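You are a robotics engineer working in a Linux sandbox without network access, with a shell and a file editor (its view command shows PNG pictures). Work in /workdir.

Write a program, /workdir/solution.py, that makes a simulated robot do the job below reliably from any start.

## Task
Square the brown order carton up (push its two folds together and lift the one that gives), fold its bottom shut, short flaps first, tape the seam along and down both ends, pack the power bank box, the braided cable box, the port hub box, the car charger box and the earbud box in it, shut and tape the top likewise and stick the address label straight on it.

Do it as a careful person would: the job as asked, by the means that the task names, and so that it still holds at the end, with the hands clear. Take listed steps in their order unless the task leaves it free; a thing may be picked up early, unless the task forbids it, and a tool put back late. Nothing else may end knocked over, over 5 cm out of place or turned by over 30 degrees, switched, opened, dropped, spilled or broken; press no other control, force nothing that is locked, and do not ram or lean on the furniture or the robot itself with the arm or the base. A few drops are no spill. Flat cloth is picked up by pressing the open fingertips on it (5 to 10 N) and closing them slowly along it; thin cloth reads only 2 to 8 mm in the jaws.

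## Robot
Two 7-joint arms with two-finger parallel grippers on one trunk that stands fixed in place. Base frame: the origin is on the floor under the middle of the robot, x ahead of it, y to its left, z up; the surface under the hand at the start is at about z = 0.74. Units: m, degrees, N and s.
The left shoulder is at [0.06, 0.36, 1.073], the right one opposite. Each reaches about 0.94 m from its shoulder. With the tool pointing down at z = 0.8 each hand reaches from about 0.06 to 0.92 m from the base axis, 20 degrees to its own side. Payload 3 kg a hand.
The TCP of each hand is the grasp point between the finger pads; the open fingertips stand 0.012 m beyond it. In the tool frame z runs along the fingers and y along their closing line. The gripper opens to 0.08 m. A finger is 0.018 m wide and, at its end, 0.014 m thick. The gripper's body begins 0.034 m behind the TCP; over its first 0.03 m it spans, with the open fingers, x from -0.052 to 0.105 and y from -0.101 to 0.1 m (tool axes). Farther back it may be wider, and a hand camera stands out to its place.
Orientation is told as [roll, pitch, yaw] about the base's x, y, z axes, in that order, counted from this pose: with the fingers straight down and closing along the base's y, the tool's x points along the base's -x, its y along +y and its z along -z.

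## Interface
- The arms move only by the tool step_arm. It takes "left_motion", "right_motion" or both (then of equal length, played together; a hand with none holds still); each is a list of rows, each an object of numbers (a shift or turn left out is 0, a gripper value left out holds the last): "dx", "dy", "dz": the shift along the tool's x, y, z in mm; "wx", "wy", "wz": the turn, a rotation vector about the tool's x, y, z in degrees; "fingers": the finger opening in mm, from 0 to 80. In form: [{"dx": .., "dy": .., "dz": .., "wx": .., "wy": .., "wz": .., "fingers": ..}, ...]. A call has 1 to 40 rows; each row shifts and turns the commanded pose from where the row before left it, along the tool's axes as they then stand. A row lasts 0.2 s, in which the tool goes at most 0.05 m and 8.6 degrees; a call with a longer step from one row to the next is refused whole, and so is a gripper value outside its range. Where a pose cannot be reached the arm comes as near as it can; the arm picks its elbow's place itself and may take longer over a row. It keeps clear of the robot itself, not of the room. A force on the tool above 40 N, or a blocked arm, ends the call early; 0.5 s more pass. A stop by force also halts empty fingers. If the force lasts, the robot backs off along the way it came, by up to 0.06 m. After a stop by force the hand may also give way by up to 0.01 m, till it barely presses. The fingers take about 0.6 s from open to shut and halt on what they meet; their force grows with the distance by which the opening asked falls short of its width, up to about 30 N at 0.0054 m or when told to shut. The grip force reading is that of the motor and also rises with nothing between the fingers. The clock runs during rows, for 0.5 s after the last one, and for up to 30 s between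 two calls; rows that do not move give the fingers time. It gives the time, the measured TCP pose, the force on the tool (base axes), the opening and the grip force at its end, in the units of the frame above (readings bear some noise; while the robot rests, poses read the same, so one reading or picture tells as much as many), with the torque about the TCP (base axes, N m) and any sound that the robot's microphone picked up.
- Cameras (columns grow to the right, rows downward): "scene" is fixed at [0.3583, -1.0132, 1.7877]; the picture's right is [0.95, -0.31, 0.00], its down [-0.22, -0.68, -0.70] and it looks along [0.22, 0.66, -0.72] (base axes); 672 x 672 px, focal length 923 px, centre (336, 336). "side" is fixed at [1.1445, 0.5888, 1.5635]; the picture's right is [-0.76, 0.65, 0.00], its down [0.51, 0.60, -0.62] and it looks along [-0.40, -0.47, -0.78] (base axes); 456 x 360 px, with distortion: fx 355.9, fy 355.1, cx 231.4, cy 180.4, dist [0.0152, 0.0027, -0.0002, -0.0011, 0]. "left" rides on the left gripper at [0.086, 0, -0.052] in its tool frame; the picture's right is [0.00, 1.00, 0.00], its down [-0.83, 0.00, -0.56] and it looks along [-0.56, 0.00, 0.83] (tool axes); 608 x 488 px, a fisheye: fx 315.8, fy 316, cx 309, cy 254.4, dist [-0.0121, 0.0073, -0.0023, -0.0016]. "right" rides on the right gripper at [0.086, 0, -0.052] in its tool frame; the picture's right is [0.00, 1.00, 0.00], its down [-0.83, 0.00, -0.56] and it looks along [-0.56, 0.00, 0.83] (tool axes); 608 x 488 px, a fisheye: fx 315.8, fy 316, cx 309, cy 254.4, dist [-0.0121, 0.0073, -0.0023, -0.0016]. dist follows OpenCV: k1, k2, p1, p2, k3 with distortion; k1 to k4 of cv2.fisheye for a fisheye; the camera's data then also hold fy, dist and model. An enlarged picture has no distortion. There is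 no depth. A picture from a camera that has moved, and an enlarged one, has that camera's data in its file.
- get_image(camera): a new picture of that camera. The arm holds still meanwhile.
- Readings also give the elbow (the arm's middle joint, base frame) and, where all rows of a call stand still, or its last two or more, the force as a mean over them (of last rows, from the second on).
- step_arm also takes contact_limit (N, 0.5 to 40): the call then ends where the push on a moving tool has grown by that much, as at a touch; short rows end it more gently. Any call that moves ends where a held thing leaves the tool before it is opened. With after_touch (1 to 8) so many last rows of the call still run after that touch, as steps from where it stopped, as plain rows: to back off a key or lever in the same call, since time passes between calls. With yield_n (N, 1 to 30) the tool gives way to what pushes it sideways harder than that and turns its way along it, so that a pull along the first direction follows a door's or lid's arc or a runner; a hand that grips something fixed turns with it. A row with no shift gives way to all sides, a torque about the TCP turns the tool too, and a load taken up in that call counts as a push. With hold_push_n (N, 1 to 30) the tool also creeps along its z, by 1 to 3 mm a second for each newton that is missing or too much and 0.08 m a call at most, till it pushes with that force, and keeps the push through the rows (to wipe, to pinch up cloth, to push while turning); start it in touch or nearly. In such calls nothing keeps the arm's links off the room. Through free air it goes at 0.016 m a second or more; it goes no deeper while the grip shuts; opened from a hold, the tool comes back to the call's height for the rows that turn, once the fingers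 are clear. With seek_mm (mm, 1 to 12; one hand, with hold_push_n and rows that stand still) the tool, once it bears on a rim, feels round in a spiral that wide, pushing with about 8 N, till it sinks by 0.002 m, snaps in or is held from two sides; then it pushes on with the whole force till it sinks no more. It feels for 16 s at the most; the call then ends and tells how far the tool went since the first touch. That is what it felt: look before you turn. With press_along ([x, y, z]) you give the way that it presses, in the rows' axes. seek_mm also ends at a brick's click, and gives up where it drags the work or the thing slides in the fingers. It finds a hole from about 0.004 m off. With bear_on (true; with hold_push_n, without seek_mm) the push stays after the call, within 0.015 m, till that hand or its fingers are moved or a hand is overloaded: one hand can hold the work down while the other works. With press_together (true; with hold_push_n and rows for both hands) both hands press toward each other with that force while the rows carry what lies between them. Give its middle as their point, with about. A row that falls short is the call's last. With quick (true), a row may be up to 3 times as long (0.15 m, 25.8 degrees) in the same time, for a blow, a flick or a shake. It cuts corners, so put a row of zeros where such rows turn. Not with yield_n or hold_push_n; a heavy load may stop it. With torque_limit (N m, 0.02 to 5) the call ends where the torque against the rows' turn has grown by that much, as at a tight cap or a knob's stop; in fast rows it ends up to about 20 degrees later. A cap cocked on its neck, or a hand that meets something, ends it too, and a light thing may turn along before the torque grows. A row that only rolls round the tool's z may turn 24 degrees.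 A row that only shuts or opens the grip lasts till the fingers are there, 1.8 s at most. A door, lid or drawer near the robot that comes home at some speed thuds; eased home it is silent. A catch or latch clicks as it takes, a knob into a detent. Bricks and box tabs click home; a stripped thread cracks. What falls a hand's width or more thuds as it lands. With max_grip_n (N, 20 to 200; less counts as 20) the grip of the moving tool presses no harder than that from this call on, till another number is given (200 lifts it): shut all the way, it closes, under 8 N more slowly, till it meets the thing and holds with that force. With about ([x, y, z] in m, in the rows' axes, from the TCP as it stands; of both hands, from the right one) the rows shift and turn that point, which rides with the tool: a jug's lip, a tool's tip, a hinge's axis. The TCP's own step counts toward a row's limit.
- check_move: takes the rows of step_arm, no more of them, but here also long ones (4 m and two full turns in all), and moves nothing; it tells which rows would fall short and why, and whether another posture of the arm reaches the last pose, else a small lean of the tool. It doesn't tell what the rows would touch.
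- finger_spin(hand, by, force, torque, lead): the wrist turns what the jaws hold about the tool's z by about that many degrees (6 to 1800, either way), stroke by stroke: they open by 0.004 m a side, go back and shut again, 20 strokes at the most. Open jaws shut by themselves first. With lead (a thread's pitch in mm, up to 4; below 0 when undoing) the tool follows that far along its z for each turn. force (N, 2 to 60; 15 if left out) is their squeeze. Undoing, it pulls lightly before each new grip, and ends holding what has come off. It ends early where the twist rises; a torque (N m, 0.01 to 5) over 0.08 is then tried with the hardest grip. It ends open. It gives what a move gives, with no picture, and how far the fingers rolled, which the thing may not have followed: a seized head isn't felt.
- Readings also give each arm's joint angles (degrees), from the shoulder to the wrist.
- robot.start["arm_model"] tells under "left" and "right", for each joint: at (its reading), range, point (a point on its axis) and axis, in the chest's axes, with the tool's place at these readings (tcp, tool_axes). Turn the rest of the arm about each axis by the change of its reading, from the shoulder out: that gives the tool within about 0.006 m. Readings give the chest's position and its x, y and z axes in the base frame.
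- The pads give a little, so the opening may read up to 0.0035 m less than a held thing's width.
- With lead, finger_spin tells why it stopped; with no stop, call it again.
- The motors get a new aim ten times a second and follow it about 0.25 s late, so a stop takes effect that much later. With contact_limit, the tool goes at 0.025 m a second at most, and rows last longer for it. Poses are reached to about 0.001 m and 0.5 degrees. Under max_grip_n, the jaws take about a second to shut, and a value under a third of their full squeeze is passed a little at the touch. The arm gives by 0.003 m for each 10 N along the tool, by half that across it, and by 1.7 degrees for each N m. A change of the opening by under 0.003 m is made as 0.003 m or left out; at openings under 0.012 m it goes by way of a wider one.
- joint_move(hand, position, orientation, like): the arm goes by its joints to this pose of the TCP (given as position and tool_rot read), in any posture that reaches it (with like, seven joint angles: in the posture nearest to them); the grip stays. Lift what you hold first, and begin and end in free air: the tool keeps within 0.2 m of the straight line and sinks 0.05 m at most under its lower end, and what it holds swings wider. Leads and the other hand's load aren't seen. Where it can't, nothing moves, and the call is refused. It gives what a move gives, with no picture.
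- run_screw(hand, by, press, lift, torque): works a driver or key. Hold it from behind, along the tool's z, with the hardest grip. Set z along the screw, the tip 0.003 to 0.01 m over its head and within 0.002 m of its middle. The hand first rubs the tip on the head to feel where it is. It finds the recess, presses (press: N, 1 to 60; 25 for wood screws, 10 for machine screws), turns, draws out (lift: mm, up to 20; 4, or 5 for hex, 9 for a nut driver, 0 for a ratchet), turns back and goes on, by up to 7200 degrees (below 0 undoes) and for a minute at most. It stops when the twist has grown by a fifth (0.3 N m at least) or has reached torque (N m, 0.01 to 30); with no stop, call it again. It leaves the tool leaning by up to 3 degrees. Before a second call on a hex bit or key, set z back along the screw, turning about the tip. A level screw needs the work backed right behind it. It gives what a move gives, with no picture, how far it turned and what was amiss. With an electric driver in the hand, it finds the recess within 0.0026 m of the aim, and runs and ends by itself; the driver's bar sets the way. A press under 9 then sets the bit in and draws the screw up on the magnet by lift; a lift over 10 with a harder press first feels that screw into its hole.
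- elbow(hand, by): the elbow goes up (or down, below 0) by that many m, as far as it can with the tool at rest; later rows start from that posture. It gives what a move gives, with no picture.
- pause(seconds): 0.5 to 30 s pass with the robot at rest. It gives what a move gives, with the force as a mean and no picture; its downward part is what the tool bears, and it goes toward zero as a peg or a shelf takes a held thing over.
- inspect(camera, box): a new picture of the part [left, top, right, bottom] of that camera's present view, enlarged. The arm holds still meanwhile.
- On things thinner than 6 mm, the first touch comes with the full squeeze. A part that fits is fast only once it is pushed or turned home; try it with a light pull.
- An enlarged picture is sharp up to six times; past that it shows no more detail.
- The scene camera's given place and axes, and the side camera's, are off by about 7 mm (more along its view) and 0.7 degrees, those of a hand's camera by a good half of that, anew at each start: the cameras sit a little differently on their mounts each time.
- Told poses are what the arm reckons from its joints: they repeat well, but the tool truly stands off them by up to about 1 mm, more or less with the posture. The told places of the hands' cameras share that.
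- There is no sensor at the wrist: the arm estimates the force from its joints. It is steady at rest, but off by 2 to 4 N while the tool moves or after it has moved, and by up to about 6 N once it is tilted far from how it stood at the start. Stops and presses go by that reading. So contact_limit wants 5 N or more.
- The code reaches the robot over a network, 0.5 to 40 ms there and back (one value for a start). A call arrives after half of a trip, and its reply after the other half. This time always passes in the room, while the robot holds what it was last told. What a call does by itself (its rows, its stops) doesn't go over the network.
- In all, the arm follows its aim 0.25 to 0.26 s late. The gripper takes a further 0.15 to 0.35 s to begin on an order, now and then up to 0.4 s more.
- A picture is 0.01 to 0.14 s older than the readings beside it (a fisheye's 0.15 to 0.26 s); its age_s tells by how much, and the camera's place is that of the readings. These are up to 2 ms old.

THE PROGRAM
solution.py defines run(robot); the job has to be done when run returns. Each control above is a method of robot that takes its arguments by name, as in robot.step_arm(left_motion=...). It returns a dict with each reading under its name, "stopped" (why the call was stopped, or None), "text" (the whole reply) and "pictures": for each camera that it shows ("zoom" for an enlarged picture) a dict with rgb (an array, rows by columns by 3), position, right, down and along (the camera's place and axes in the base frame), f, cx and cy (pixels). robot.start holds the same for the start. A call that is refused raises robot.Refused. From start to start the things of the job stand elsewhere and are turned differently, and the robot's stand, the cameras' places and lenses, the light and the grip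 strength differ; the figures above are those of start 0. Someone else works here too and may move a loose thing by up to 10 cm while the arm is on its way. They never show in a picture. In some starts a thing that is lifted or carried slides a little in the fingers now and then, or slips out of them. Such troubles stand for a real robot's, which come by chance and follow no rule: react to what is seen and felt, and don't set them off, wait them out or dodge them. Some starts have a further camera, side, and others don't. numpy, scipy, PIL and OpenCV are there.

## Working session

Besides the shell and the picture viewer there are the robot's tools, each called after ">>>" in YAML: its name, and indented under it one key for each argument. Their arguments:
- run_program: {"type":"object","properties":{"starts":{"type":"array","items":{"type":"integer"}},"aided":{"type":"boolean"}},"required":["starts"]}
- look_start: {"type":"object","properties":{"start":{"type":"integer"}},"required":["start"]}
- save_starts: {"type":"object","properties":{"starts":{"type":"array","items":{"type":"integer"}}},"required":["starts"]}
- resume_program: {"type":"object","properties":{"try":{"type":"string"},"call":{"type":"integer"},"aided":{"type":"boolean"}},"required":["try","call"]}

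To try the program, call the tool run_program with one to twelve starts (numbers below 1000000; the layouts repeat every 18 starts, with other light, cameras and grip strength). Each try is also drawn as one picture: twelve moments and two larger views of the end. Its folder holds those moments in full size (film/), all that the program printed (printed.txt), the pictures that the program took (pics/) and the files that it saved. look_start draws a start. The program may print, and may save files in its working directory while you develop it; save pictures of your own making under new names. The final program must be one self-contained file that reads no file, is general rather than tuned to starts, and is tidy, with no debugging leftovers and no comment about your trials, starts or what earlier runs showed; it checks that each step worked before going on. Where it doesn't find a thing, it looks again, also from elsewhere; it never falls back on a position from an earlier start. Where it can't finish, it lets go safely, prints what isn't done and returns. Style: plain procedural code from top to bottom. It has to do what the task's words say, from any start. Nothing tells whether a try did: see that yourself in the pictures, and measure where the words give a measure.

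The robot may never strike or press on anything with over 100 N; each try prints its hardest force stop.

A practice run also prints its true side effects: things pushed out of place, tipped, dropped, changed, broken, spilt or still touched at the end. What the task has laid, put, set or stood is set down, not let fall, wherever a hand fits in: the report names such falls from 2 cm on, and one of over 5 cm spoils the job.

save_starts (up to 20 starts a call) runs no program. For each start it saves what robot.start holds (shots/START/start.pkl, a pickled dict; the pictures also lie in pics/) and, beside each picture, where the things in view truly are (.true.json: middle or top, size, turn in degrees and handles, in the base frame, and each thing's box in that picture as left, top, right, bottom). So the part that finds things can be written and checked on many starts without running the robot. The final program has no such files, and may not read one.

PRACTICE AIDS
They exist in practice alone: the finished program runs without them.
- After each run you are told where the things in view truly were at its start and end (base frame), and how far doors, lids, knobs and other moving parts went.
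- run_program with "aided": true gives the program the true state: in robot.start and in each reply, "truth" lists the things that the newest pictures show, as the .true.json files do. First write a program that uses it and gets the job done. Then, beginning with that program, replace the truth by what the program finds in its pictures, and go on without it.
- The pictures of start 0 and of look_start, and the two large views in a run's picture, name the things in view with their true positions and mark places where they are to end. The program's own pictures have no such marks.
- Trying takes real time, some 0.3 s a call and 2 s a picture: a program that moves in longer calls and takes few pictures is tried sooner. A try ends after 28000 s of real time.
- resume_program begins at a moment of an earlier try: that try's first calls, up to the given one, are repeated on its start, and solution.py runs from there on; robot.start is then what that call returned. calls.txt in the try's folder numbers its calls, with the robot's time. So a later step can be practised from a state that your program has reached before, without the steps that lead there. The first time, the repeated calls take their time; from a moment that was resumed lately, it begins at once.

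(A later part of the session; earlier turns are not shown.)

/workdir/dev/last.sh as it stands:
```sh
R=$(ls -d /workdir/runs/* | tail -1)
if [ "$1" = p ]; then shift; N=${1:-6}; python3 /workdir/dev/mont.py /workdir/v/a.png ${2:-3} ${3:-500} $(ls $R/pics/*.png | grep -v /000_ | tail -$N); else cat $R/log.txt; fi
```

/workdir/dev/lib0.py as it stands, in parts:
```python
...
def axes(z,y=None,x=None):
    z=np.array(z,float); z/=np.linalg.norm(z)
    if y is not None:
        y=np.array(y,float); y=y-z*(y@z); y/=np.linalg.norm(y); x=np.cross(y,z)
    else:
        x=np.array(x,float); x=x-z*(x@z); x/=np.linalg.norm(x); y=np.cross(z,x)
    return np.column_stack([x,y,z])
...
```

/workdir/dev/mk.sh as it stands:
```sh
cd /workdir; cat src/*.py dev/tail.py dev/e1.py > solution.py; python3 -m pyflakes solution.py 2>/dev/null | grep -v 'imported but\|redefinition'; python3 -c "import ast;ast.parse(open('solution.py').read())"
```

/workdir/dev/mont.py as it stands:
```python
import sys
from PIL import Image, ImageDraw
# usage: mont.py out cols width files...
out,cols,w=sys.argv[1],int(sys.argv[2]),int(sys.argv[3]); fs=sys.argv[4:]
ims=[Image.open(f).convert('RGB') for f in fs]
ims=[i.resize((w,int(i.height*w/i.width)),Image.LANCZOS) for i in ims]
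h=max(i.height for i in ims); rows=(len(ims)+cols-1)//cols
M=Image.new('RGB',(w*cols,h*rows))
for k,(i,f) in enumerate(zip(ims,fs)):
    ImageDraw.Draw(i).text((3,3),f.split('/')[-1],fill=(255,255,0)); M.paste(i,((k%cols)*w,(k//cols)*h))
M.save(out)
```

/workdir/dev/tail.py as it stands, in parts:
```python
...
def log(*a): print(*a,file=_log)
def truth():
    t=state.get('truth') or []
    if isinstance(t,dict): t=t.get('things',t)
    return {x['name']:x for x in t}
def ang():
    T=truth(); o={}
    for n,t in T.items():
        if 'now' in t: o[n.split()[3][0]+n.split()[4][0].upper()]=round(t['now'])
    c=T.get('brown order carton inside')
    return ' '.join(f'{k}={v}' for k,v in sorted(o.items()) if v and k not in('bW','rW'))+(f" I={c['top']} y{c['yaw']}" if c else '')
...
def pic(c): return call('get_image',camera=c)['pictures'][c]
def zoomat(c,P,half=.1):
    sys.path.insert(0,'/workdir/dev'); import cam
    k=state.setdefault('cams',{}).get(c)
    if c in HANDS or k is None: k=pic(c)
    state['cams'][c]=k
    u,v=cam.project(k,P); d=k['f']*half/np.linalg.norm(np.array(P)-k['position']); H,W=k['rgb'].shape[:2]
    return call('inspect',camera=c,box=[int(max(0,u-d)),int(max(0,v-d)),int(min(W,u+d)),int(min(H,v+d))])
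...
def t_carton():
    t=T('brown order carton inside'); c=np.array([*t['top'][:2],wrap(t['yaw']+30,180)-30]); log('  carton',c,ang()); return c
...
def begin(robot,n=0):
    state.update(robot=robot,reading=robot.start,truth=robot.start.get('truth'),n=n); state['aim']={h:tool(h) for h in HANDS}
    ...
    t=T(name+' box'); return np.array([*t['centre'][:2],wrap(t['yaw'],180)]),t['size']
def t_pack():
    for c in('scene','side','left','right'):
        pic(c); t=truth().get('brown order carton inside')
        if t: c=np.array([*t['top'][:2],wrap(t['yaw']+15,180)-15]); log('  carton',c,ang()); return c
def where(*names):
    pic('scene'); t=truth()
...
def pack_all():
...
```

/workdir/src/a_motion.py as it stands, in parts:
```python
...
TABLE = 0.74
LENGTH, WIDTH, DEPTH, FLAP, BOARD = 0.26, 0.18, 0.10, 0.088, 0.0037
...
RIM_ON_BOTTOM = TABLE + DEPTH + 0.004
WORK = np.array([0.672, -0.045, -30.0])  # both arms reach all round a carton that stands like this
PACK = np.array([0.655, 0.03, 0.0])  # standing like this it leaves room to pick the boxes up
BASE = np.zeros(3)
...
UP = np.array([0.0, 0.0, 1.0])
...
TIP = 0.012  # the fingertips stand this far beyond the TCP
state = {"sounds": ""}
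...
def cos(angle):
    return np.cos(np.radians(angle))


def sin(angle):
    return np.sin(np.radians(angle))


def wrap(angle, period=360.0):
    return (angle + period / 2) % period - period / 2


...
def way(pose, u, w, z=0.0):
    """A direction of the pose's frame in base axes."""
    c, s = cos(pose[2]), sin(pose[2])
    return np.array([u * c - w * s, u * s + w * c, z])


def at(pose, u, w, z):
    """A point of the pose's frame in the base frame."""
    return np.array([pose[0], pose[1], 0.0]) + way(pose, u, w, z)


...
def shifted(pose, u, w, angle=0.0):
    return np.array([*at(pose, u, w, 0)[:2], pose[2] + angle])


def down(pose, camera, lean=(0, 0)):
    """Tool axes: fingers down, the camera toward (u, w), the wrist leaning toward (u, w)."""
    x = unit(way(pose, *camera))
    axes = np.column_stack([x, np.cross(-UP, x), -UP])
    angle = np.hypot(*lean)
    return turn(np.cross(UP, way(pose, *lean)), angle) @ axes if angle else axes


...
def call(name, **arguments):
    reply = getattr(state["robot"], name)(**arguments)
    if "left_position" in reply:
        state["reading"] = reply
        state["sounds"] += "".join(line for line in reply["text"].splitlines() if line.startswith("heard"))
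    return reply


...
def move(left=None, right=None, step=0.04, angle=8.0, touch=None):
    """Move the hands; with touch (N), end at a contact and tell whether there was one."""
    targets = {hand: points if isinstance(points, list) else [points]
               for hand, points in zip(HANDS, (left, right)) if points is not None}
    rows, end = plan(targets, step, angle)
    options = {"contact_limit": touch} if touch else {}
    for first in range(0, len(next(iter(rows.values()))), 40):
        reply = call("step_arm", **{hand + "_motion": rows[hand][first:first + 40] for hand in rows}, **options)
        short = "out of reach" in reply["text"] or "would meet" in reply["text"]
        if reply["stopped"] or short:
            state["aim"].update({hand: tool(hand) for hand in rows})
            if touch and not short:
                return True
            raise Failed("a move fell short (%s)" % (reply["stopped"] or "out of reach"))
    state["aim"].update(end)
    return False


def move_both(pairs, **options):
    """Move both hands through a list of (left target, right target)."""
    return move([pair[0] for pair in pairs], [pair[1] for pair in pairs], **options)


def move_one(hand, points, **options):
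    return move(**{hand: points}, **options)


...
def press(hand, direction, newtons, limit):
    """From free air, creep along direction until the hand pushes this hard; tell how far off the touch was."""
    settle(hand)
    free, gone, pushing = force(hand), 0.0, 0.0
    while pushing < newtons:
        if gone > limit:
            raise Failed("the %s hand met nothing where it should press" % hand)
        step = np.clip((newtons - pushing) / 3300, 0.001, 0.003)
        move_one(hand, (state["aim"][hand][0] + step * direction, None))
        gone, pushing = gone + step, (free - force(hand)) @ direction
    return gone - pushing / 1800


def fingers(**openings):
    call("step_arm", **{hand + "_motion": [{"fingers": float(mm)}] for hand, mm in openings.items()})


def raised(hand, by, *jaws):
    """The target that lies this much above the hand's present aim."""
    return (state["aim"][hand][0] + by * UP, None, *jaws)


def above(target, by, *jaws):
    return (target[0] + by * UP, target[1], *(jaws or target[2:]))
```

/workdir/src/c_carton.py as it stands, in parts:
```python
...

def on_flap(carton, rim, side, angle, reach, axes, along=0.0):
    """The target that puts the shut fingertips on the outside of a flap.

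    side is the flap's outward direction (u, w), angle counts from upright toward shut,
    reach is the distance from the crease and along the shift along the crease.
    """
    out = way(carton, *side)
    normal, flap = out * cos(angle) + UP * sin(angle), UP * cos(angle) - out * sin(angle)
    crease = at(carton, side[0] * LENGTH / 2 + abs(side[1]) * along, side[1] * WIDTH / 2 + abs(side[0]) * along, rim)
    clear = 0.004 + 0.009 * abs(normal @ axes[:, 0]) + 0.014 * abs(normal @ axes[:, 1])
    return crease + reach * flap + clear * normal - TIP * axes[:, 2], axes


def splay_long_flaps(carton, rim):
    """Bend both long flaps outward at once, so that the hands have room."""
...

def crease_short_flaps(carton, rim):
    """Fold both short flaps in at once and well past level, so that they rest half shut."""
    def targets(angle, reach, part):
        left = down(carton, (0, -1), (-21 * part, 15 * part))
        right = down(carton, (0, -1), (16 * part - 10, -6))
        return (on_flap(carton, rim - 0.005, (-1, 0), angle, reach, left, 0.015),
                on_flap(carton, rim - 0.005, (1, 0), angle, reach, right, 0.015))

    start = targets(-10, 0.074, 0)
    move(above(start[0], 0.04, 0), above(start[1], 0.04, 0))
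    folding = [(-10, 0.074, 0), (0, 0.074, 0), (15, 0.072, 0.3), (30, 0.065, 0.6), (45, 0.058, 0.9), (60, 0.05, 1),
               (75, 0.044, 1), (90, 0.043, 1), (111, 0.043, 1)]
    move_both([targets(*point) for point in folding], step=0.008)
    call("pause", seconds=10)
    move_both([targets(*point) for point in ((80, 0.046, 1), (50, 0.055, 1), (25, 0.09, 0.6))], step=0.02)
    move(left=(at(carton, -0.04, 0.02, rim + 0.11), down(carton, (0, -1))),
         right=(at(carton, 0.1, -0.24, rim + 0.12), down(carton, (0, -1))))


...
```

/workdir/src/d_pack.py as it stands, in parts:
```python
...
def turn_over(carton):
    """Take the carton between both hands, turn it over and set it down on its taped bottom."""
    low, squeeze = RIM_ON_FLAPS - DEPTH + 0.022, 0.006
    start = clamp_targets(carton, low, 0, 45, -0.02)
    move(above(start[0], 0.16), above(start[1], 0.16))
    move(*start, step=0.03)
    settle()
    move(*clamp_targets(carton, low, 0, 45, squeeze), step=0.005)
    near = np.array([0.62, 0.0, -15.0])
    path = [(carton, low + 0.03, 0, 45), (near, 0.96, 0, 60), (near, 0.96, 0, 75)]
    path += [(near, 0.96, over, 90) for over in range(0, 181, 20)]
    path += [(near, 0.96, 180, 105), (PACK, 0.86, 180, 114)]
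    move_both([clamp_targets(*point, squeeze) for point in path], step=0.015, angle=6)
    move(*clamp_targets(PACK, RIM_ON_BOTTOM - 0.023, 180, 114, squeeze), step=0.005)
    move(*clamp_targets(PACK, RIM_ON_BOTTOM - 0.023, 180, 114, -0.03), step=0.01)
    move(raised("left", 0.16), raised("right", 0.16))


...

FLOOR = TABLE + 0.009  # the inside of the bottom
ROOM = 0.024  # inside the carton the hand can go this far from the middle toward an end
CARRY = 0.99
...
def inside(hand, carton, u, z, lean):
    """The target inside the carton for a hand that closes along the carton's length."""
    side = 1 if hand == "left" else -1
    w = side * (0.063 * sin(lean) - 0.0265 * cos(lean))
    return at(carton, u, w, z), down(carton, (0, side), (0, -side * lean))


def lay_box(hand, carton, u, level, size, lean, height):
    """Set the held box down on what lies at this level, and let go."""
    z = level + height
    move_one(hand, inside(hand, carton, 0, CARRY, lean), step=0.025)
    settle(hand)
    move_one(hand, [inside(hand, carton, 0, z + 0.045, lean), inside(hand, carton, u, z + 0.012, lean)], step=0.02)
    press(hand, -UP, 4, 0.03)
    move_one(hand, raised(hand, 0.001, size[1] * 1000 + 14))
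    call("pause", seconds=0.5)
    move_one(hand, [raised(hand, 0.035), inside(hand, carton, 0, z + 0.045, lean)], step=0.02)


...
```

>>> resume_program:
  try: "066_start11"
  call: 120
  aided: true

```text
start 11: the program ran to its end; ended at 322 s after 14 calls; force stops 0; side effects: none; picture: runs/068_start11/film.png
truly, at the start (base frame, m): brown order carton middle [0.73, 0.09, 0.742], turned -90.0 degrees; power bank box middle [0.825, 0.285, 0.758], turned 1.0 degrees; brown order carton inside top [0.685, 0.09, 0.833], turned -90.0 degrees; braided cable box middle [0.83, 0.372, 0.753], turned -1.0 degrees; port hub box middle [0.81, -0.28, 0.754], turned 1.0 degrees; car charger box middle [0.68, 0.372, 0.758], turned -2.0 degrees; earbud box middle [0.685, 0.285, 0.759], turned 2.0 degrees; address label middle [0.815, -0.405, 0.815], turned -90.0 degrees; brown order carton left bottom flap middle [0.638, 0.13, 0.749], turned to 0.0 degrees (shut 90.0, open 0.0); brown order carton back bottom flap middle [0.634, -0.09, 0.752], turned to 0.0 degrees (shut 90.0, open 0.0); brown order carton right bottom flap middle [0.638, -0.13, 0.745], turned to -0.0 degrees (shut 90.0, open 0.0); brown order carton front bottom flap middle [0.634, 0.09, 0.742], turned to 0.0 degrees (shut 90.0, open 0.0); brown order carton back wall middle [0.73, -0.09, 0.752], turned to 178.0 degrees (shut 90.0, open 0.0); brown order carton left wall middle [0.73, 0.13, 0.749], turned to 2.0 degrees (shut 90.0, open 0.0); brown order carton back top flap middle [0.826, -0.09, 0.752], turned to 0.0 degrees (shut 90.0, open 0.0); red tape gun middle [0.646, -0.416, 0.769], turned 92.0 degrees
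truly, at the end (base frame, m): brown order carton middle [0.654, -0.061, 0.792], turned 180.0 degrees; power bank box middle [0.825, 0.285, 0.758], turned 1.0 degrees; brown order carton inside top [0.654, 0.03, 0.748], turned 180.0 degrees; braided cable box middle [0.83, 0.372, 0.753], turned -1.0 degrees; port hub box middle [0.906, -0.256, 0.754], turned 2.0 degrees; car charger box middle [0.68, 0.372, 0.758], turned -2.0 degrees; earbud box middle [0.685, 0.285, 0.759], turned 2.0 degrees; address label middle [0.815, -0.405, 0.815], turned -90.0 degrees; brown order carton front top flap middle [0.654, -0.061, 0.889], turned to 0.4 degrees (shut 90.0, open 0.0); brown order carton back top flap middle [0.649, 0.121, 0.889], turned to 1.1 degrees (shut 90.0, open 0.0); brown order carton left top flap middle [0.784, 0.03, 0.885], turned to 0.0 degrees (shut 90.0, open 0.0); brown order carton back wall middle [0.65, 0.122, 0.792], turned to 91.7 degrees (shut 90.0, open 0.0); brown order carton right top flap middle [0.52, 0.031, 0.885], turned to -0.0 degrees (shut 90.0, open 0.0); brown order carton front bottom flap middle [0.654, -0.016, 0.742], turned to 90.0 degrees (shut 90.0, open 0.0); brown order carton back bottom flap middle [0.649, 0.077, 0.742], turned to 90.0 degrees (shut 90.0, open 0.0); brown order carton left wall middle [0.784, 0.03, 0.792], turned to 88.3 degrees (shut 90.0, open 0.0)
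truly, parts that move: brown order carton left bottom flap turns from 90 (shut) to 0 (open) degrees: 0 at the start, 0 to 89.8 on the way, 89.7 at the end; brown order carton back bottom flap turns from 90 (shut) to 0 (open) degrees: 0 at the start, 0 to 90.1 on the way, 90 at the end; brown order carton right bottom flap turns from 90 (shut) to 0 (open) degrees: -0 at the start, -0 to 89.8 on the way, 89.7 at the end; brown order carton front bottom flap turns from 90 (shut) to 0 (open) degrees: 0 at the start, 0 to 90.1 on the way, 90 at the end; brown order carton back wall turns from 90 (shut) to 0 (open) degrees: 178 at the start, 91.7 to 178 on the way, 91.7 at the end; brown order carton left wall turns from 90 (shut) to 0 (open) degrees: 2 at the start, 2 to 88.3 on the way, 88.3 at the end; brown order carton back top flap turns from 90 (shut) to 0 (open) degrees: 0 at the start, 0 to 1.1 on the way, 1.1 at the end; brown order carton right wall turns from 90 (shut) to 0 (open) degrees: 88.3 at the start, 88.3 to 88.3 on the way, 88.3 at the end
```

```bash
cd /workdir && sh dev/last.sh | cut -c1-330 | sed 's/bB=90//;s/fB=90//;s/lB=90//;s/rB=90//'
```

```text
  carton [  0.667  -0.036 -30.   ]    lW=88  I=[0.667, -0.036, 0.926] y-30.0
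#122 turn_over:504 t296 L(-1,4,0)w80 [0.731 0.076 1.022] q[-15, 56, 50, 63, 4, 81, -100] R(-1,-1,-0)w80 [ 0.602 -0.147  1.022] q[9, 1, 9, 132, 72, 28, -101]   fT=1  lW=88  I=[0.667, -0.036, 0.926] y-30.0
#123 turn_over:505 t298 L(0,4,-1)w80 [0.732 0.075 0.862] q[-13, 67, 45, 66, 2, 70, -107] R(-2,-0,1)w80 [ 0.602 -0.147  0.862] q[9, 22, 11, 126, 100, 24, -135]  bT=1  fT=1  lW=88  I=[0.667, -0.036, 0.926] y-30.0
#124 turn_over:507 t299 L(6,12,-0)w80 [0.722 0.059 0.862] q[-13, 65, 45, 69, 2, 67, -106] R(-6,-8,3)w80 [ 0.613 -0.129  0.861] q[10, 24, 11, 123, 98, 22, -132]  bT=1   lW=88  I=[0.669, -0.035, 0.926] y-30.0
#125 turn_over:512 t308 L(1,15,-2)w80 [0.649 0.103 0.959] q[-35, 55, 51, 99, 51, 71, -9] R(-5,-12,-2)w80 [ 0.594 -0.102  0.959] q[-7, 22, 17, 129, 108, 73, -35]  bT=1   lW=88  I=[0.683, -0.016, 0.92] y165.0
#126 turn_over:512 t313 L(-3,13,-0)w80 [0.656 0.139 0.865] q[-27, 44, 38, 109, 59, 48, 45] R(-1,-11,-0)w80 [ 0.656 -0.078  0.864] q[0, 38, 15, 106, 77, 56, 41]  bT=1   lW=88 
#127 turn_over:513 t315 L(-0,13,4)w80 [0.656 0.139 0.827] q[-25, 49, 37, 107, 58, 47, 42] R(-2,-12,6)w80 [ 0.656 -0.078  0.827] q[0, 43, 15, 104, 78, 55, 38]  bT=1   lW=88 
#128 turn_over:514 t316 L(-0,4,0)w80 [0.655 0.169 0.826] q[-27, 48, 35, 108, 57, 49, 42] R(-2,-1,0)w80 [ 0.654 -0.108  0.825] q[-2, 43, 13, 105, 76, 58, 37]  bT=1   lW=88 
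#129 turn_over:515 t318 L(-1,4,0)w80 [0.655 0.168 0.985] q[-32, 28, 40, 113, 60, 58, 53] R(-3,-1,1)w80 [ 0.654 -0.108  0.984] q[-3, 24, 14, 111, 73, 62, 51]  bT=1  lW=88
  carton [0.654 0.03  0.   ]  bT=1  lW=88 I=[0.654, 0.03, 0.748] y180.0
#133 main:706 t322 L(-0,2,0)w80 [0.655 0.157 1.013] q[-17, 25, 34, 98, 11, 67, 39] R(-1,-1,2)w80 [ 0.654 -0.098  1.01 ] q[89, 55, -87, 113, 89, 71, 118]  bT=1  lW=88 I=[0.654, 0.03, 0.748] y180.0 ['right hand out of reach, approached as far as the arm can: row 9 (row 9: joint 7 at its end (1 is at the shoulder); short 
FAILED a move fell short (out of reach)
```

```bash
cd /workdir && python3 - <<'EOF'
s=open('src/d_pack.py').read()
s=s.replace('''    move(raised("left", 0.16), raised("right", 0.16))
''','''    move([raised("left", 0.12), (at(PACK, 0, 0.22, 1.02), down(PACK, (-1, 0))), home("left")],
         [raised("right", 0.12), (at(PACK, 0, -0.22, 1.02), down(PACK, (-1, 0))), home("right")])
''')
s=s.replace('''    side = 1 if hand == "left" else -1
    move_one(hand, [inside(hand, carton, 0, CARRY, lean), (np.array([0.66, side * 0.33, 1.02]), down(BASE, (1, 0), (-15, 0)))])
''','''    move_one(hand, [inside(hand, carton, 0, CARRY, lean), home(hand)])
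''')
open('src/d_pack.py','w').write(s)
s=open('src/a_motion.py').read()
s+='''

def home(hand):
    """A hand's place of rest, from which its wrist can turn far either way."""
    side = 1 if hand == "left" else -1
    return np.array([0.62, 0.34 * side, 1.05]), down(BASE, (-0.3, side))
'''
open('src/a_motion.py','w').write(s)
EOF
cat > dev/e1.py <<'EOF'
def main(robot):
    begin(robot,120)
    turn_over(t_carton())
    c=t_pack(); state['q']=1
    splay_long_flaps(c,RIM_ON_BOTTOM)
    move(home('left'),home('right'))
    pack_all()
EOF
sh dev/mk.sh
```

```text
(no output)
```

>>> resume_program:
  try: "066_start11"
  call: 120
  aided: true

```text
start 11: the program crashed; ended at 322 s after 13 calls; force stops 0; side effects: none; picture: runs/069_start11/film.png
truly, at the start (base frame, m): brown order carton middle [0.73, 0.09, 0.742], turned -90.0 degrees; power bank box middle [0.825, 0.285, 0.758], turned 1.0 degrees; brown order carton inside top [0.685, 0.09, 0.833], turned -90.0 degrees; braided cable box middle [0.83, 0.372, 0.753], turned -1.0 degrees; port hub box middle [0.81, -0.28, 0.754], turned 1.0 degrees; car charger box middle [0.68, 0.372, 0.758], turned -2.0 degrees; earbud box middle [0.685, 0.285, 0.759], turned 2.0 degrees; address label middle [0.815, -0.405, 0.815], turned -90.0 degrees; brown order carton left bottom flap middle [0.638, 0.13, 0.749], turned to 0.0 degrees (shut 90.0, open 0.0); brown order carton back bottom flap middle [0.634, -0.09, 0.752], turned to 0.0 degrees (shut 90.0, open 0.0); brown order carton right bottom flap middle [0.638, -0.13, 0.745], turned to -0.0 degrees (shut 90.0, open 0.0); brown order carton front bottom flap middle [0.634, 0.09, 0.742], turned to 0.0 degrees (shut 90.0, open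 0.0); brown order carton back wall middle [0.73, -0.09, 0.752], turned to 178.0 degrees (shut 90.0, open 0.0); brown order carton left wall middle [0.73, 0.13, 0.749], turned to 2.0 degrees (shut 90.0, open 0.0); brown order carton back top flap middle [0.826, -0.09, 0.752], turned to 0.0 degrees (shut 90.0, open 0.0); red tape gun middle [0.646, -0.416, 0.769], turned 92.0 degrees
truly, at the end (base frame, m): brown order carton middle [0.655, -0.061, 0.792], turned -180.0 degrees; power bank box middle [0.825, 0.285, 0.758], turned 1.0 degrees; braided cable box middle [0.83, 0.372, 0.753], turned -1.0 degrees; port hub box middle [0.906, -0.256, 0.754], turned 2.0 degrees; car charger box middle [0.68, 0.372, 0.758], turned -2.0 degrees; earbud box middle [0.685, 0.285, 0.759], turned 2.0 degrees; address label middle [0.815, -0.405, 0.815], turned -90.0 degrees; brown order carton back top flap middle [0.65, 0.122, 0.889], turned to 1.1 degrees (shut 90.0, open 0.0); red tape gun middle [0.646, -0.404, 0.769], turned 92.0 degrees; brown order carton front top flap middle [0.655, -0.06, 0.889], turned to 0.5 degrees (shut 90.0, open 0.0); brown order carton back wall middle [0.65, 0.123, 0.792], turned to 91.7 degrees (shut 90.0, open 0.0); label feeder middle [0.841, -0.405, 0.777], turned -90.0 degrees; brown order carton right top flap middle [0.52, 0.031, 0.885], turned to -0.0 degrees (shut 90.0, open 0.0); brown order carton left top flap middle [0.784, 0.031, 0.885], turned to 0.0 degrees (shut 90.0, open 0.0); brown order carton right wall middle [0.52, 0.031, 0.792], turned to 88.3 degrees (shut 90.0, open 0.0); brown order carton left wall middle [0.784, 0.031, 0.792], turned to 88.3 degrees (shut 90.0, open 0.0)
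truly, parts that move: brown order carton left bottom flap turns from 90 (shut) to 0 (open) degrees: 0 at the start, 0 to 89.8 on the way, 89.7 at the end; brown order carton back bottom flap turns from 90 (shut) to 0 (open) degrees: 0 at the start, 0 to 90.1 on the way, 90 at the end; brown order carton right bottom flap turns from 90 (shut) to 0 (open) degrees: -0 at the start, -0 to 89.8 on the way, 89.7 at the end; brown order carton front bottom flap turns from 90 (shut) to 0 (open) degrees: 0 at the start, 0 to 90.1 on the way, 90 at the end; brown order carton back wall turns from 90 (shut) to 0 (open) degrees: 178 at the start, 91.7 to 178 on the way, 91.7 at the end; brown order carton left wall turns from 90 (shut) to 0 (open) degrees: 2 at the start, 2 to 88.3 on the way, 88.3 at the end; brown order carton back top flap turns from 90 (shut) to 0 (open) degrees: 0 at the start, 0 to 1.1 on the way, 1.1 at the end; brown order carton right wall turns from 90 (shut) to 0 (open) degrees: 88.3 at the start, 88.3 to 88.3 on the way, 88.3 at the end
Traceback (most recent call last):
  File "solution.py", line 688, in run
    try: main(robot)
         ~~~~^^^^^^^
  File "solution.py", line 712, in main
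    splay_long_flaps(c,RIM_ON_BOTTOM)
    ~~~~~~~~~~~~~~~~^^^^^^^^^^^^^^^^^
  File "solution.py", line 304, in splay_long_flaps
    start = targets(-12, 0.065, 8, 70)
  File "solution.py", line 298, in targets
    axes = down(carton, (-side, 0), (0, side * lean))
  File "solution.py", line 73, in down
    x = unit(way(pose, *camera))
             ~~~^^^^^^^^^^^^^^^
  File "solution.py", line 53, in way
    c, s = cos(pose[2]), sin(pose[2])
               ~~~~^^^
TypeError: 'NoneType' object is not subscriptable
```

```bash
cd /workdir && python3 - <<'EOF'
import re
s=open('dev/tail.py').read()
s=re.sub(r"def t_pack\(\):\n.*\n.*\n.*\n","""def t_pack():
    for c in('scene','side','left','right'):
        pic(c); t=truth().get('brown order carton')
        if t: c=shifted([*t['centre'][:2],wrap(t['yaw']+15,180)-15],-.002,.091); log('  carton',c,ang()); return c
""",s)
open('dev/tail.py','w').write(s)
EOF
sh dev/mk.sh; cat > dev/lg.sh <<'EOF'
sh /workdir/dev/last.sh | sed 's/ I=.*y-\?[0-9.]*//; s/[bflr]B=90 \?//g; s/lW=88//; s/  */ /g' | cut -c1-${1:-260}
EOF
```

```text
(no output)
```

>>> resume_program:
  try: "069_start11"
  call: 129
  aided: true

```text
start 11: the program ran to its end; ended at 322 s after 5 calls; force stops 0; side effects: none; picture: runs/070_start11/film.png
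truly, at the start (base frame, m): brown order carton middle [0.73, 0.09, 0.742], turned -90.0 degrees; power bank box middle [0.825, 0.285, 0.758], turned 1.0 degrees; brown order carton inside top [0.685, 0.09, 0.833], turned -90.0 degrees; braided cable box middle [0.83, 0.372, 0.753], turned -1.0 degrees; port hub box middle [0.81, -0.28, 0.754], turned 1.0 degrees; car charger box middle [0.68, 0.372, 0.758], turned -2.0 degrees; earbud box middle [0.685, 0.285, 0.759], turned 2.0 degrees; address label middle [0.815, -0.405, 0.815], turned -90.0 degrees; brown order carton left bottom flap middle [0.638, 0.13, 0.749], turned to 0.0 degrees (shut 90.0, open 0.0); brown order carton back bottom flap middle [0.634, -0.09, 0.752], turned to 0.0 degrees (shut 90.0, open 0.0); brown order carton right bottom flap middle [0.638, -0.13, 0.745], turned to -0.0 degrees (shut 90.0, open 0.0); brown order carton front bottom flap middle [0.634, 0.09, 0.742], turned to 0.0 degrees (shut 90.0, open 0.0); brown order carton back wall middle [0.73, -0.09, 0.752], turned to 178.0 degrees (shut 90.0, open 0.0); brown order carton left wall middle [0.73, 0.13, 0.749], turned to 2.0 degrees (shut 90.0, open 0.0); brown order carton back top flap middle [0.826, -0.09, 0.752], turned to 0.0 degrees (shut 90.0, open 0.0); red tape gun middle [0.646, -0.416, 0.769], turned 92.0 degrees
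truly, at the end (base frame, m): brown order carton middle [0.655, -0.061, 0.792], turned -180.0 degrees; power bank box middle [0.825, 0.285, 0.758], turned 1.0 degrees; braided cable box middle [0.83, 0.372, 0.753], turned -1.0 degrees; port hub box middle [0.906, -0.256, 0.754], turned 2.0 degrees; car charger box middle [0.68, 0.372, 0.758], turned -2.0 degrees; earbud box middle [0.685, 0.285, 0.759], turned 2.0 degrees; address label middle [0.815, -0.405, 0.815], turned -90.0 degrees; brown order carton back top flap middle [0.65, 0.122, 0.889], turned to 1.1 degrees (shut 90.0, open 0.0); red tape gun middle [0.646, -0.404, 0.769], turned 92.0 degrees; brown order carton front top flap middle [0.655, -0.06, 0.889], turned to 0.5 degrees (shut 90.0, open 0.0); brown order carton back wall middle [0.65, 0.123, 0.792], turned to 91.7 degrees (shut 90.0, open 0.0); label feeder middle [0.841, -0.405, 0.777], turned -90.0 degrees; brown order carton right top flap middle [0.52, 0.031, 0.885], turned to -0.0 degrees (shut 90.0, open 0.0); brown order carton left top flap middle [0.784, 0.031, 0.885], turned to 0.0 degrees (shut 90.0, open 0.0); brown order carton right wall middle [0.52, 0.031, 0.792], turned to 88.3 degrees (shut 90.0, open 0.0); brown order carton left wall middle [0.784, 0.031, 0.792], turned to 88.3 degrees (shut 90.0, open 0.0)
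truly, parts that move: brown order carton left bottom flap turns from 90 (shut) to 0 (open) degrees: 0 at the start, 0 to 89.8 on the way, 89.7 at the end; brown order carton back bottom flap turns from 90 (shut) to 0 (open) degrees: 0 at the start, 0 to 90.1 on the way, 90 at the end; brown order carton right bottom flap turns from 90 (shut) to 0 (open) degrees: -0 at the start, -0 to 89.8 on the way, 89.7 at the end; brown order carton front bottom flap turns from 90 (shut) to 0 (open) degrees: 0 at the start, 0 to 90.1 on the way, 90 at the end; brown order carton back wall turns from 90 (shut) to 0 (open) degrees: 178 at the start, 91.7 to 178 on the way, 91.7 at the end; brown order carton left wall turns from 90 (shut) to 0 (open) degrees: 2 at the start, 2 to 88.3 on the way, 88.3 at the end; brown order carton back top flap turns from 90 (shut) to 0 (open) degrees: 0 at the start, 0 to 1.1 on the way, 1.1 at the end; brown order carton right wall turns from 90 (shut) to 0 (open) degrees: 88.3 at the start, 88.3 to 88.3 on the way, 88.3 at the end
```

```bash
cd /workdir && sh dev/lg.sh 500; cat runs/069_start11/log.txt | tail -4 | cut -c1-200
```

```text
FAILED no truth brown order carton inside
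#126 turn_over:518 t313 L(-2,13,-0)w80 R(-0,-11,0)w80 bB=90 bT=1 fB=90 lB=90 lW=88 rB=90
#127 turn_over:519 t315 L(-2,15,6)w80 R(-1,-11,6)w80 bB=90 bT=1 fB=90 lB=90 lW=88 rB=90
#128 turn_over:520 t316 L(-0,3,1)w80 R(-2,-1,0)w80 bB=90 bT=1 fB=90 lB=90 lW=88 rB=90
#129 turn_over:521 t322 L(0,1,0)w80 R(0,2,1)w80 bB=90 bT=1
```

```bash
cd /workdir && sed -i 's/begin(robot,120)/begin(robot,129)/; /turn_over/d' dev/e1.py && sh dev/mk.sh
```

```text
(no output)
```

>>> resume_program:
  try: "069_start11"
  call: 129
  aided: true

```text
start 11: the program ran to its end; ended at 410 s after 63 calls; force stops 0; side effects: order cable is still touched; order carton right top is still touched; picture: runs/071_start11/film.png
truly, at the start (base frame, m): brown order carton middle [0.73, 0.09, 0.742], turned -90.0 degrees; power bank box middle [0.825, 0.285, 0.758], turned 1.0 degrees; brown order carton inside top [0.685, 0.09, 0.833], turned -90.0 degrees; braided cable box middle [0.83, 0.372, 0.753], turned -1.0 degrees; port hub box middle [0.81, -0.28, 0.754], turned 1.0 degrees; car charger box middle [0.68, 0.372, 0.758], turned -2.0 degrees; earbud box middle [0.685, 0.285, 0.759], turned 2.0 degrees; address label middle [0.815, -0.405, 0.815], turned -90.0 degrees; brown order carton left bottom flap middle [0.638, 0.13, 0.749], turned to 0.0 degrees (shut 90.0, open 0.0); brown order carton back bottom flap middle [0.634, -0.09, 0.752], turned to 0.0 degrees (shut 90.0, open 0.0); brown order carton right bottom flap middle [0.638, -0.13, 0.745], turned to -0.0 degrees (shut 90.0, open 0.0); brown order carton front bottom flap middle [0.634, 0.09, 0.742], turned to 0.0 degrees (shut 90.0, open 0.0); brown order carton back wall middle [0.73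, -0.09, 0.752], turned to 178.0 degrees (shut 90.0, open 0.0); brown order carton left wall middle [0.73, 0.13, 0.749], turned to 2.0 degrees (shut 90.0, open 0.0); brown order carton back top flap middle [0.826, -0.09, 0.752], turned to 0.0 degrees (shut 90.0, open 0.0); red tape gun middle [0.646, -0.416, 0.769], turned 92.0 degrees
truly, at the end (base frame, m): brown order carton middle [0.677, -0.062, 0.792], turned -179.0 degrees; power bank box middle [0.752, 0.021, 0.765], turned 88.0 degrees; braided cable box middle [0.656, 0.016, 0.771], turned 91.0 degrees; port hub box middle [0.906, -0.256, 0.754], turned 2.0 degrees; car charger box middle [0.68, 0.372, 0.758], turned -2.0 degrees; earbud box middle [0.685, 0.285, 0.759], turned 2.0 degrees; address label middle [0.815, -0.405, 0.815], turned -90.0 degrees; brown order carton front bottom flap middle [0.676, -0.016, 0.742], turned to 90.0 degrees (shut 90.0, open 0.0); brown order carton back bottom flap middle [0.669, 0.076, 0.742], turned to 90.0 degrees (shut 90.0, open 0.0); brown order carton right bottom flap middle [0.586, 0.029, 0.745], turned to 89.8 degrees (shut 90.0, open 0.0); brown order carton back wall middle [0.668, 0.121, 0.792], turned to 91.7 degrees (shut 90.0, open 0.0); brown order carton left bottom flap middle [0.758, 0.03, 0.745], turned to 89.8 degrees (shut 90.0, open 0.0); brown order carton right wall middle [0.54, 0.027, 0.792], turned to 88.3 degrees (shut 90.0, open 0.0); brown order carton front top flap middle [0.677, -0.09, 0.879], turned to -38.5 degrees (shut 90.0, open 0.0); brown order carton left wall middle [0.804, 0.033, 0.792], turned to 88.3 degrees (shut 90.0, open 0.0); brown order carton right top flap middle [0.541, 0.027, 0.885], turned to 1.2 degrees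 (shut 90.0, open 0.0)
truly, parts that move: brown order carton left bottom flap turns from 90 (shut) to 0 (open) degrees: 0 at the start, 0 to 89.8 on the way, 89.8 at the end; brown order carton back bottom flap turns from 90 (shut) to 0 (open) degrees: 0 at the start, 0 to 90 on the way, 90 at the end; brown order carton right bottom flap turns from 90 (shut) to 0 (open) degrees: -0 at the start, -0 to 89.8 on the way, 89.8 at the end; brown order carton front bottom flap turns from 90 (shut) to 0 (open) degrees: 0 at the start, 0 to 90 on the way, 90 at the end; brown order carton back wall turns from 90 (shut) to 0 (open) degrees: 178 at the start, 91.7 to 178 on the way, 91.7 at the end; brown order carton left wall turns from 90 (shut) to 0 (open) degrees: 2 at the start, 2 to 88.3 on the way, 88.3 at the end; brown order carton back top flap turns from 90 (shut) to 0 (open) degrees: 0 at the start, -70.2 to 1.1 on the way, -38.1 at the end; brown order carton front top flap turns from 90 (shut) to 0 (open) degrees: 0.5 at the start, -70.9 to 0.5 on the way, -38.5 at the end
```

```bash
cd /workdir && sh dev/lg.sh 400
```

```text
 carton [0.653 0.03 0. ] bT=1 
#131 splay_long:305 t326 L(-1,2,0)w70 [0.653 0.142 0.968] q[-11, 22, 33, 108, -5, 49, 22] R(-2,-0,2)w70 [ 0.653 -0.084 0.967] q[5, 24, 20, 104, -1, 50, -155] bT=1 
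#132 splay_long:306 t327 L(-0,2,0)w70 [0.653 0.143 0.918] q[-10, 27, 30, 110, -8, 43, 23] R(-2,0,2)w70 [ 0.654 -0.083 0.916] q[5, 28, 19, 105, -3, 44, -154] bT=1 
#133 splay_long:308 t329 L(-1,-0,7)w49 [0.654 0.206 0.884] q[-2, 28, 20, 110, -25, 48, 34] R(-2,1,6)w50 [ 0.654 -0.146 0.883] q[11, 30, 11, 105, -19, 50, -145] bT=-70 fT=-70 
#134 splay_long:309 t333 bT=-70 fT=-71 
#135 splay_long:310 t335 L(-1,1,-1)w50 [0.653 0.176 0.97 ] q[-8, 20, 27, 108, -11, 53, 25] R(-1,-0,2)w50 [ 0.654 -0.115 0.969] q[6, 23, 17, 103, -8, 54, -151] bT=-38 fT=-39 
#136 main:712 t338 L(1,1,-0)w50 [0.62 0.34 1.05] q[-27, 3, 29, 117, -2, 59, -70] R(-2,0,1)w50 [ 0.619 -0.34 1.05 ] q[0, 3, 2, 118, 0, 58, -71] bT=-38 fT=-39 
 carton [0.652 0.03 0. ] bT=-38 fT=-39 
#139 take_box:559 t343 L(-0,1,2)w76 [0.825 0.286 0.812] q[-16, 57, 28, 80, -40, 36, -151] bT=-38 fT=-39 
#140 take_box:561 t344 L(1,0,1)w76 [0.825 0.285 0.762] q[-14, 62, 25, 77, -42, 33, -150] bT=-38 fT=-39 
#141 take_box:562 t346 L(1,0,1)w58 [0.824 0.285 0.762] q[-14, 62, 25, 77, -42, 33, -150] bT=-38 fT=-39 
#142 take_box:563 t348 L(2,0,-2)w58 [0.779 0.335 0.99 ] q[-32, 34, 40, 96, -31, 45, -158] bT=-38 fT=-39 
#143 lay_box:577 t352 L(-0,-0,-2)w58 [0.652 0.02 0.989] q[12, 36, 27, 81, -28, 77, -44] bT=-38 fT=-39 
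#144 lay_box:579 t355 L(-0,-0,-1)w58 [0.676 0.02 0.784] q[15, 56, 22, 76, -35, 62, -39] bT=-38 fT=-39 
#145 press:182 t355 L(-0,-1,-2)w58 [0.676 0.021 0.783] q[15, 56, 22, 76, -35, 62, -39] bT=-38 fT=-39 
#146 press:182 t356 L(-0,-1,-1)w58 [0.676 0.021 0.782] q[15, 56, 21, 76, -36, 62, -39] bT=-38 fT=-39 
#147 press:182 t357 L(0,-1,-1)w58 [0.676 0.021 0.78 ] q[15, 57, 21, 76, -36, 62, -39] bT=-38 fT=-39 
#148 press:182 t358 L(-0,-1,-2)w58 [0.676 0.022 0.778] q[15, 57, 21, 76, -36, 62, -39] bT=-38 fT=-39 
#149 press:182 t358 L(-0,0,-2)w58 [0.676 0.02 0.778] q[15, 57, 21, 76, -36, 62, -39] bT=-38 fT=-39 
#150 press:182 t359 L(0,1,-2)w58 [0.676 0.02 0.776] q[16, 57, 21, 76, -36, 62, -39] bT=-38 fT=-39 
#151 press:182 t360 L(1,0,-2)w58 [0.676 0.021 0.774] q[16, 57, 21, 75, -36, 62, -39] bT=-38 fT=-39 
#152 press:182 t360 L(0,1,-2)w58 [0.676 0.021 0.773] q[16, 57, 21, 75, -36, 61, -39] bT=-38 fT=-39 
#153 press:182 t361 L(0,1,-2)w58 [0.676 0.021 0.772] q[16, 58, 21, 75, -36, 61, -39] bT=-38 fT=-39 
#154 press:182 t362 L(-0,1,-2)w58 [0.676 0.021 0.769] q[16, 58, 21, 75, -36, 61, -39] bT=-38 fT=-39 
#155 press:182 t362 L(0,0,0)w58 [0.676 0.021 0.769] q[16, 58, 21, 75, -36, 61, -39] bT=-38 fT=-39 
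#156 press:182 t363 L(-0,1,3)w58 [0.676 0.021 0.769] q[16, 58, 21, 75, -36, 61, -39] bT=-38 fT=-39 
#157 press:182 t364 L(-2,2,5)w58 [0.677 0.021 0.769] q[16, 58, 21, 75, -36, 61, -39] bT=-38 fT=-39 
#158 lay_box:581 t365 L(0,-0,1)w72 [0.677 0.021 0.767] q[16, 58, 21, 75, -36, 61, -38] bT=-38 fT=-39 
#159 lay_box:582 t366 bT=-38 fT=-39 
#160 lay_box:583 t367 L(1,0,-0)w72 [0.652 0.021 0.815] q[14, 49, 23, 85, -35, 61, -38] bT=-38 fT=-39 
#161 push_to_en:589 t369 L(1,0,0)w0 [0.628 0.021 0.826] q[13, 45, 24, 91, -34, 59, -36] bT=-38 fT=-39 
#162 push_to_en:590 t370 bT=-38 fT=-39 
#163 push_to_en:591 t371 L(0,-1,-0)w0 [0.628 0.021 0.776] q[15, 50, 22, 89, -36, 56, -34] bT=-38 fT=-39 
#164 push_to_en:592 t373 L(-2,1,3)w0 [0.676 0.021 0.779] q[16, 56, 21, 77, -35, 61, -39] bT=-38 fT=-38 rT=7 ['the left forearm leant on something, up to 6 N']
#165 push_to_en:593 t376 L(1,-1,0)w64 [0.677 0.02 0.78 ] q[16, 56, 21, 76, -35, 61, -40] bT=-38 fT=-38 rT=6 ['the left forearm leant on something, up to 15 N']
#166 push_to_en:594 t377 bT=-38 fT=-38 rT=6 ['the left forearm leant on something, up to 13 N']
#167 push_to_en:595 t378 L(0,-0,1)w64 [0.652 0.022 0.776] q[14, 53, 22, 83, -37, 59, -36] bT=-38 fT=-38 rT=-1 ['the left forearm leant on something, up to 15 N']
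#168 leave_cart:599 t382 L(2,-0,0)w64 [0.62 0.34 1.049] q[-18, 3, 20, 117, -1, 59, -70] bT=-38 fT=-38 rT=-1
 [('power bank', [0.1, -0.009, 0.765], 88.0, 0), ('braided cable', [0.178, 0.342, 0.753], -1.0, 0), ('port hub', [0.254, -0.286, 0.754], 2.0, 0), ('car charger', [0.028, 0.342, 0.758], -2.0, 0), ('earbud', [0.033, 0.255, 0.759], 2.0, 0)]
 carton [0.6734 0.029 1. ] bT=-38 fT=-38 rT=-1
#172 take_box:559 t387 L(1,-0,0)w68 [0.83 0.373 0.807] q[-18, 56, 22, 81, -29, 32, -166] bT=-38 fT=-38 rT=-1
#173 take_box:561 t389 L(1,0,1)w68 [0.83 0.372 0.759] q[-17, 61, 20, 77, -30, 30, -165] bT=-38 fT=-38 rT=-1
#174 take_box:562 t390 L(0,1,0)w49 [0.83 0.372 0.759] q[-16, 61, 20, 77, -30, 30, -165] bT=-38 fT=-38 rT=-1
#175 take_box:563 t393 L(1,1,1)w49 [0.78 0.421 0.99 ] q[-32, 31, 31, 95, -21, 43, -173] bT=-38 fT=-38 rT=-1
#176 lay_box:577 t397 L(1,-0,-1)w49 [0.674 0.02 0.989] q[19, 39, 19, 74, -24, 78, -47] bT=-38 fT=-38 rT=-1
#177 lay_box:579 t400 L(-1,1,-1)w49 [0.65 0.019 0.779] q[20, 51, 15, 84, -29, 57, -38] bT=-38 fT=-38 rT=-1
#178 press:182 t400 L(-0,0,-0)w49 [0.649 0.019 0.778] q[20, 52, 15, 84, -29, 57, -38] bT=-38 fT=-38 rT=-1
#179 press:182 t401 L(0,-0,-1)w49 [0.65 0.019 0.777] q[20, 52, 15, 84, -29, 56, -38] bT=-38 fT=-38 rT=-1
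#180 press:182 t402 L(0,-0,-1)w49 [0.65 0.018 0.776] q[20, 52, 15, 83, -29, 56, -38] bT=-38 fT=-38 rT=-1
#181 press:182 t403 L(0,0,-1)w49 [0.65 0.018 0.775] q[20, 52, 15, 83, -29, 56, -38] bT=-38 fT=-38 rT=-1 ['the left forearm leant on something, up to 5 N']
#182 press:182 t403 L(1,-0,-1)w49 [0.65 0.018 0.775] q[20, 52, 15, 83, -29, 56, -38] bT=-38 fT=-38 rT=-1 ['the left forearm leant on something, up to 11 N']
#183 press:182 t404 L(0,-0,-1)w49 [0.65 0.017 0.775] q[20, 52, 15, 83, -29, 56, -38] bT=-38 fT=-38 rT=-1 ['the left forearm leant on something, up to 15 N']
#184 press:182 t405 L(0,0,-1)w49 [0.651 0.017 0.775] q[20, 52, 15, 83, -29, 56, -38] bT=-38 fT=-38 rT=-1 ['the left forearm leant on something, up to 19 N']
#185 press:182 t405 L(0,0,-1)w49 [0.652 0.017 0.775] q[20, 52, 15, 83, -29, 56, -38] bT=-38 fT=-38 ['the left forearm leant on something, up to 22 N']
#186 press:182 t406 L(1,-0,0)w49 [0.652 0.016 0.776] q[20, 52, 15, 83, -29, 56, -38] bT=-38 fT=-38 ['the left forearm leant on something, up to 29 N']
#187 press:182 t407 L(0,-0,-0)w49 [0.653 0.016 0.776] q[20, 52, 15, 83, -29, 56, -38] bT=-38 fT=-38 ['the left forearm leant on something, up to 33 N', 'hardest press of base, trunk or arm so far: 33 N']
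#188 press:182 t408 L(1,-0,-0)w49 [0.654 0.016 0.776] q[20, 52, 15, 83, -29, 56, -38] bT=-38 fT=-38 ['the left forearm leant on something, up to 36 N', 'hardest press of base, trunk or arm so far: 36 N']
#189 press:182 t408 L(1,-0,-0)w49 [0.654 0.016 0.776] q[20, 52, 15, 83, -29, 56, -38] bT=-38 fT=-38 ['the left forearm leant on something, up to 40 N', 'hardest press of base, trunk or arm so far: 40 N']
#190 press:182 t409 L(1,-0,-0)w49 [0.655 0.016 0.776] q[20, 52, 14, 83, -29, 56, -38] bT=-38 fT=-38 rT=1 ['the left forearm leant on something, up to 44 N', 'hardest press of base, trunk or arm so far: 44 N']
#191 press:182 t410 L(0,-1,-1)w49 [0.656 0.015 0.776] q[20, 52, 14, 83, -29, 55, -38] bT=-38 fT=-38 rT=1 ['the left forearm leant on something, up to 47 N', 'hardest press of base, trunk or arm so far: 47 N', 'stops so far: 1', 'stopped in row 1 (left hand): the arm was blocked (forearm on something outside); the commanded pose is now the measured one']
FAILED a move fell short (stopped in row 1 (left hand): the arm was blocked (forearm on something outside); the commanded pose is now the measured one)
```

```bash
cd /workdir && python3 - <<'EOF'
s=open('src/c_carton.py').read()
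a=s.index("def on_flap("); b=s.index("def crease_short_flaps")
s=s[:a]+'''def flap_point(carton, rim, side, angle, reach, along):
    """A point of a flap and the flap's outward normal.

    side is the flap's outward direction (u, w), angle counts from upright toward shut,
    reach is the distance from the crease and along the shift along the crease.
    """
    out = way(carton, *side)
    crease = at(carton, side[0] * LENGTH / 2 + abs(side[1]) * along, side[1] * WIDTH / 2 + abs(side[0]) * along, rim)
    return crease + reach * (UP * cos(angle) - out * sin(angle)), out * cos(angle) + UP * sin(angle)


def on_flap(carton, rim, side, angle, reach, axes, along=0.0):
    """The target that puts the shut fingertips on the outside of a flap."""
    point, normal = flap_point(carton, rim, side, angle, reach, along)
    clear = 0.004 + 0.009 * abs(normal @ axes[:, 0]) + 0.014 * abs(normal @ axes[:, 1])
    return point + clear * normal - TIP * axes[:, 2], axes


def astride_flap(carton, rim, side, angle, reach, axes, jaws, along=0.0):
    """The target that has a flap between the open jaws, with the inner fingertip on its inside."""
    point, _ = flap_point(carton, rim, side, angle, reach, along)
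    outward = axes[:, 1] * np.sign(axes[:, 1] @ way(carton, *side))
    return point - TIP * axes[:, 2] + outward * jaws / 2000, axes, jaws


def splay(targets):
    """Bend two facing flaps outward at once, so that the carton stays where it is."""
    start = targets(12, 0.065, 8, 70)
    move(above(start[0], 0.05), above(start[1], 0.05))
    move(*start, step=0.02)
    bend = [(0, 0.065, 8, 60), (-15, 0.065, 5), (-30, 0.065, 0), (-45, 0.065, -5), (-60, 0.065, -10), (-75, 0.065, -10)]
    move_both([targets(*point) for point in bend], step=0.01)
    call("pause", seconds=3)
    move_both([targets(*point) for point in ((-50, 0.065, -5), (-25, 0.075, 0), (-15, 0.115, 0))], step=0.02)


def splay_long_flaps(carton, rim):
    def targets(angle, reach, lean, jaws=50):
        return [astride_flap(carton, rim + 0.003, (0, side), angle, reach,
                             down(carton, (-side, 0), (0, side * lean)), jaws) for side in (1, -1)]

    splay(targets)


def splay_near_flap(carton, rim):
    """Bend the near short flap out of the forearms' way; the far one is only sprung against it."""
    def targets(angle, reach, lean, jaws=50):
        return (astride_flap(carton, rim - 0.002, (-1, 0), angle, reach, down(carton, (0, 1), (-lean, 0)), jaws),
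                astride_flap(carton, rim - 0.002, (1, 0), max(angle, -33), reach, down(carton, (0, -1), (-15, -15)),
                             jaws, -0.02))

    splay(targets)


'''+s[b:]
s=s.replace('''    start = targets(-10, 0.074, 0)
    move(above(start[0], 0.04, 0), above(start[1], 0.04, 0))
''','''    start = targets(-10, 0.074, 0)
    if rim == RIM_ON_BOTTOM:
        behind = [on_flap(carton, rim - 0.005, (-1, 0), angle, 0.076, down(carton, (0, -1), (angle / 2, 0)), 0.015)
                  for angle in (-58, -45, -30, -15)]
        move(above(behind[0], 0.07, 0), above(start[1], 0.04, 0))
        move(left=behind, step=0.012)
    else:
        move(above(start[0], 0.04, 0), above(start[1], 0.04, 0))
''')
open('src/c_carton.py','w').write(s)
s=open('src/a_motion.py').read()
s=s.replace("step = np.clip((newtons - pushing) / 3300, 0.001, 0.003)","step = np.clip((newtons - pushing) / 2500, 0.002 if pushing < 1.5 else 0.001, 0.003)")
s=s.replace('''        short = "out of reach" in reply["text"] or "would meet" in reply["text"]''','''        short = "out of reach" in reply["text"] or "would meet" in reply["text"]''')
open('src/a_motion.py','w').write(s)
s=open('src/d_pack.py').read()
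s=s.replace("FLOOR = TABLE + 0.009","FLOOR = TABLE + 0.007").replace("inside(hand, carton, u, z + 0.012, lean)]","inside(hand, carton, u, z + 0.008, lean)]")
s+='''

def slide_carton(carton):
    """Take the carton by its two short flaps and slide it to the place of work."""
    def targets(pose, z, out):
        return ((at(pose, -LENGTH / 2 - 0.002 - out, 0.02, z), down(pose, (0, 1), (0, 0))),
                (at(pose, LENGTH / 2 + 0.002, -0.04, z), down(pose, (0, -1), (0, -22))))

    z = RIM_ON_BOTTOM + 0.066
    start = targets(carton, z, 0.027)
    move(above(start[0], 0.07, 80), above(start[1], 0.07, 50))
    move(above(start[0], -0.015), start[1], step=0.02)
    move(*targets(carton, z, 0), step=0.01)
    fingers(left=0, right=0)
    move_both([targets(carton + (WORK - carton) * part, z + 0.002, 0) for part in (0.25, 0.5, 0.75, 1)], step=0.01)
    fingers(left=60, right=30)
    move(raised("left", 0.07), raised("right", 0.07))
'''
open('src/d_pack.py','w').write(s)
EOF
cat > dev/e1.py <<'EOF'
def main(robot):
    begin(robot,136); c=t_pack(); state['q']=1
    splay_near_flap(c,RIM_ON_BOTTOM)
    move(home('left'),home('right')); state['q']=0
    pack_all(); state['q']=1
    zoomat('scene',at(c,0,0,.8),.2)
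    slide_carton(t_pack())
    t_pack()
EOF
sh dev/mk.sh
```

```text
(no output)
```

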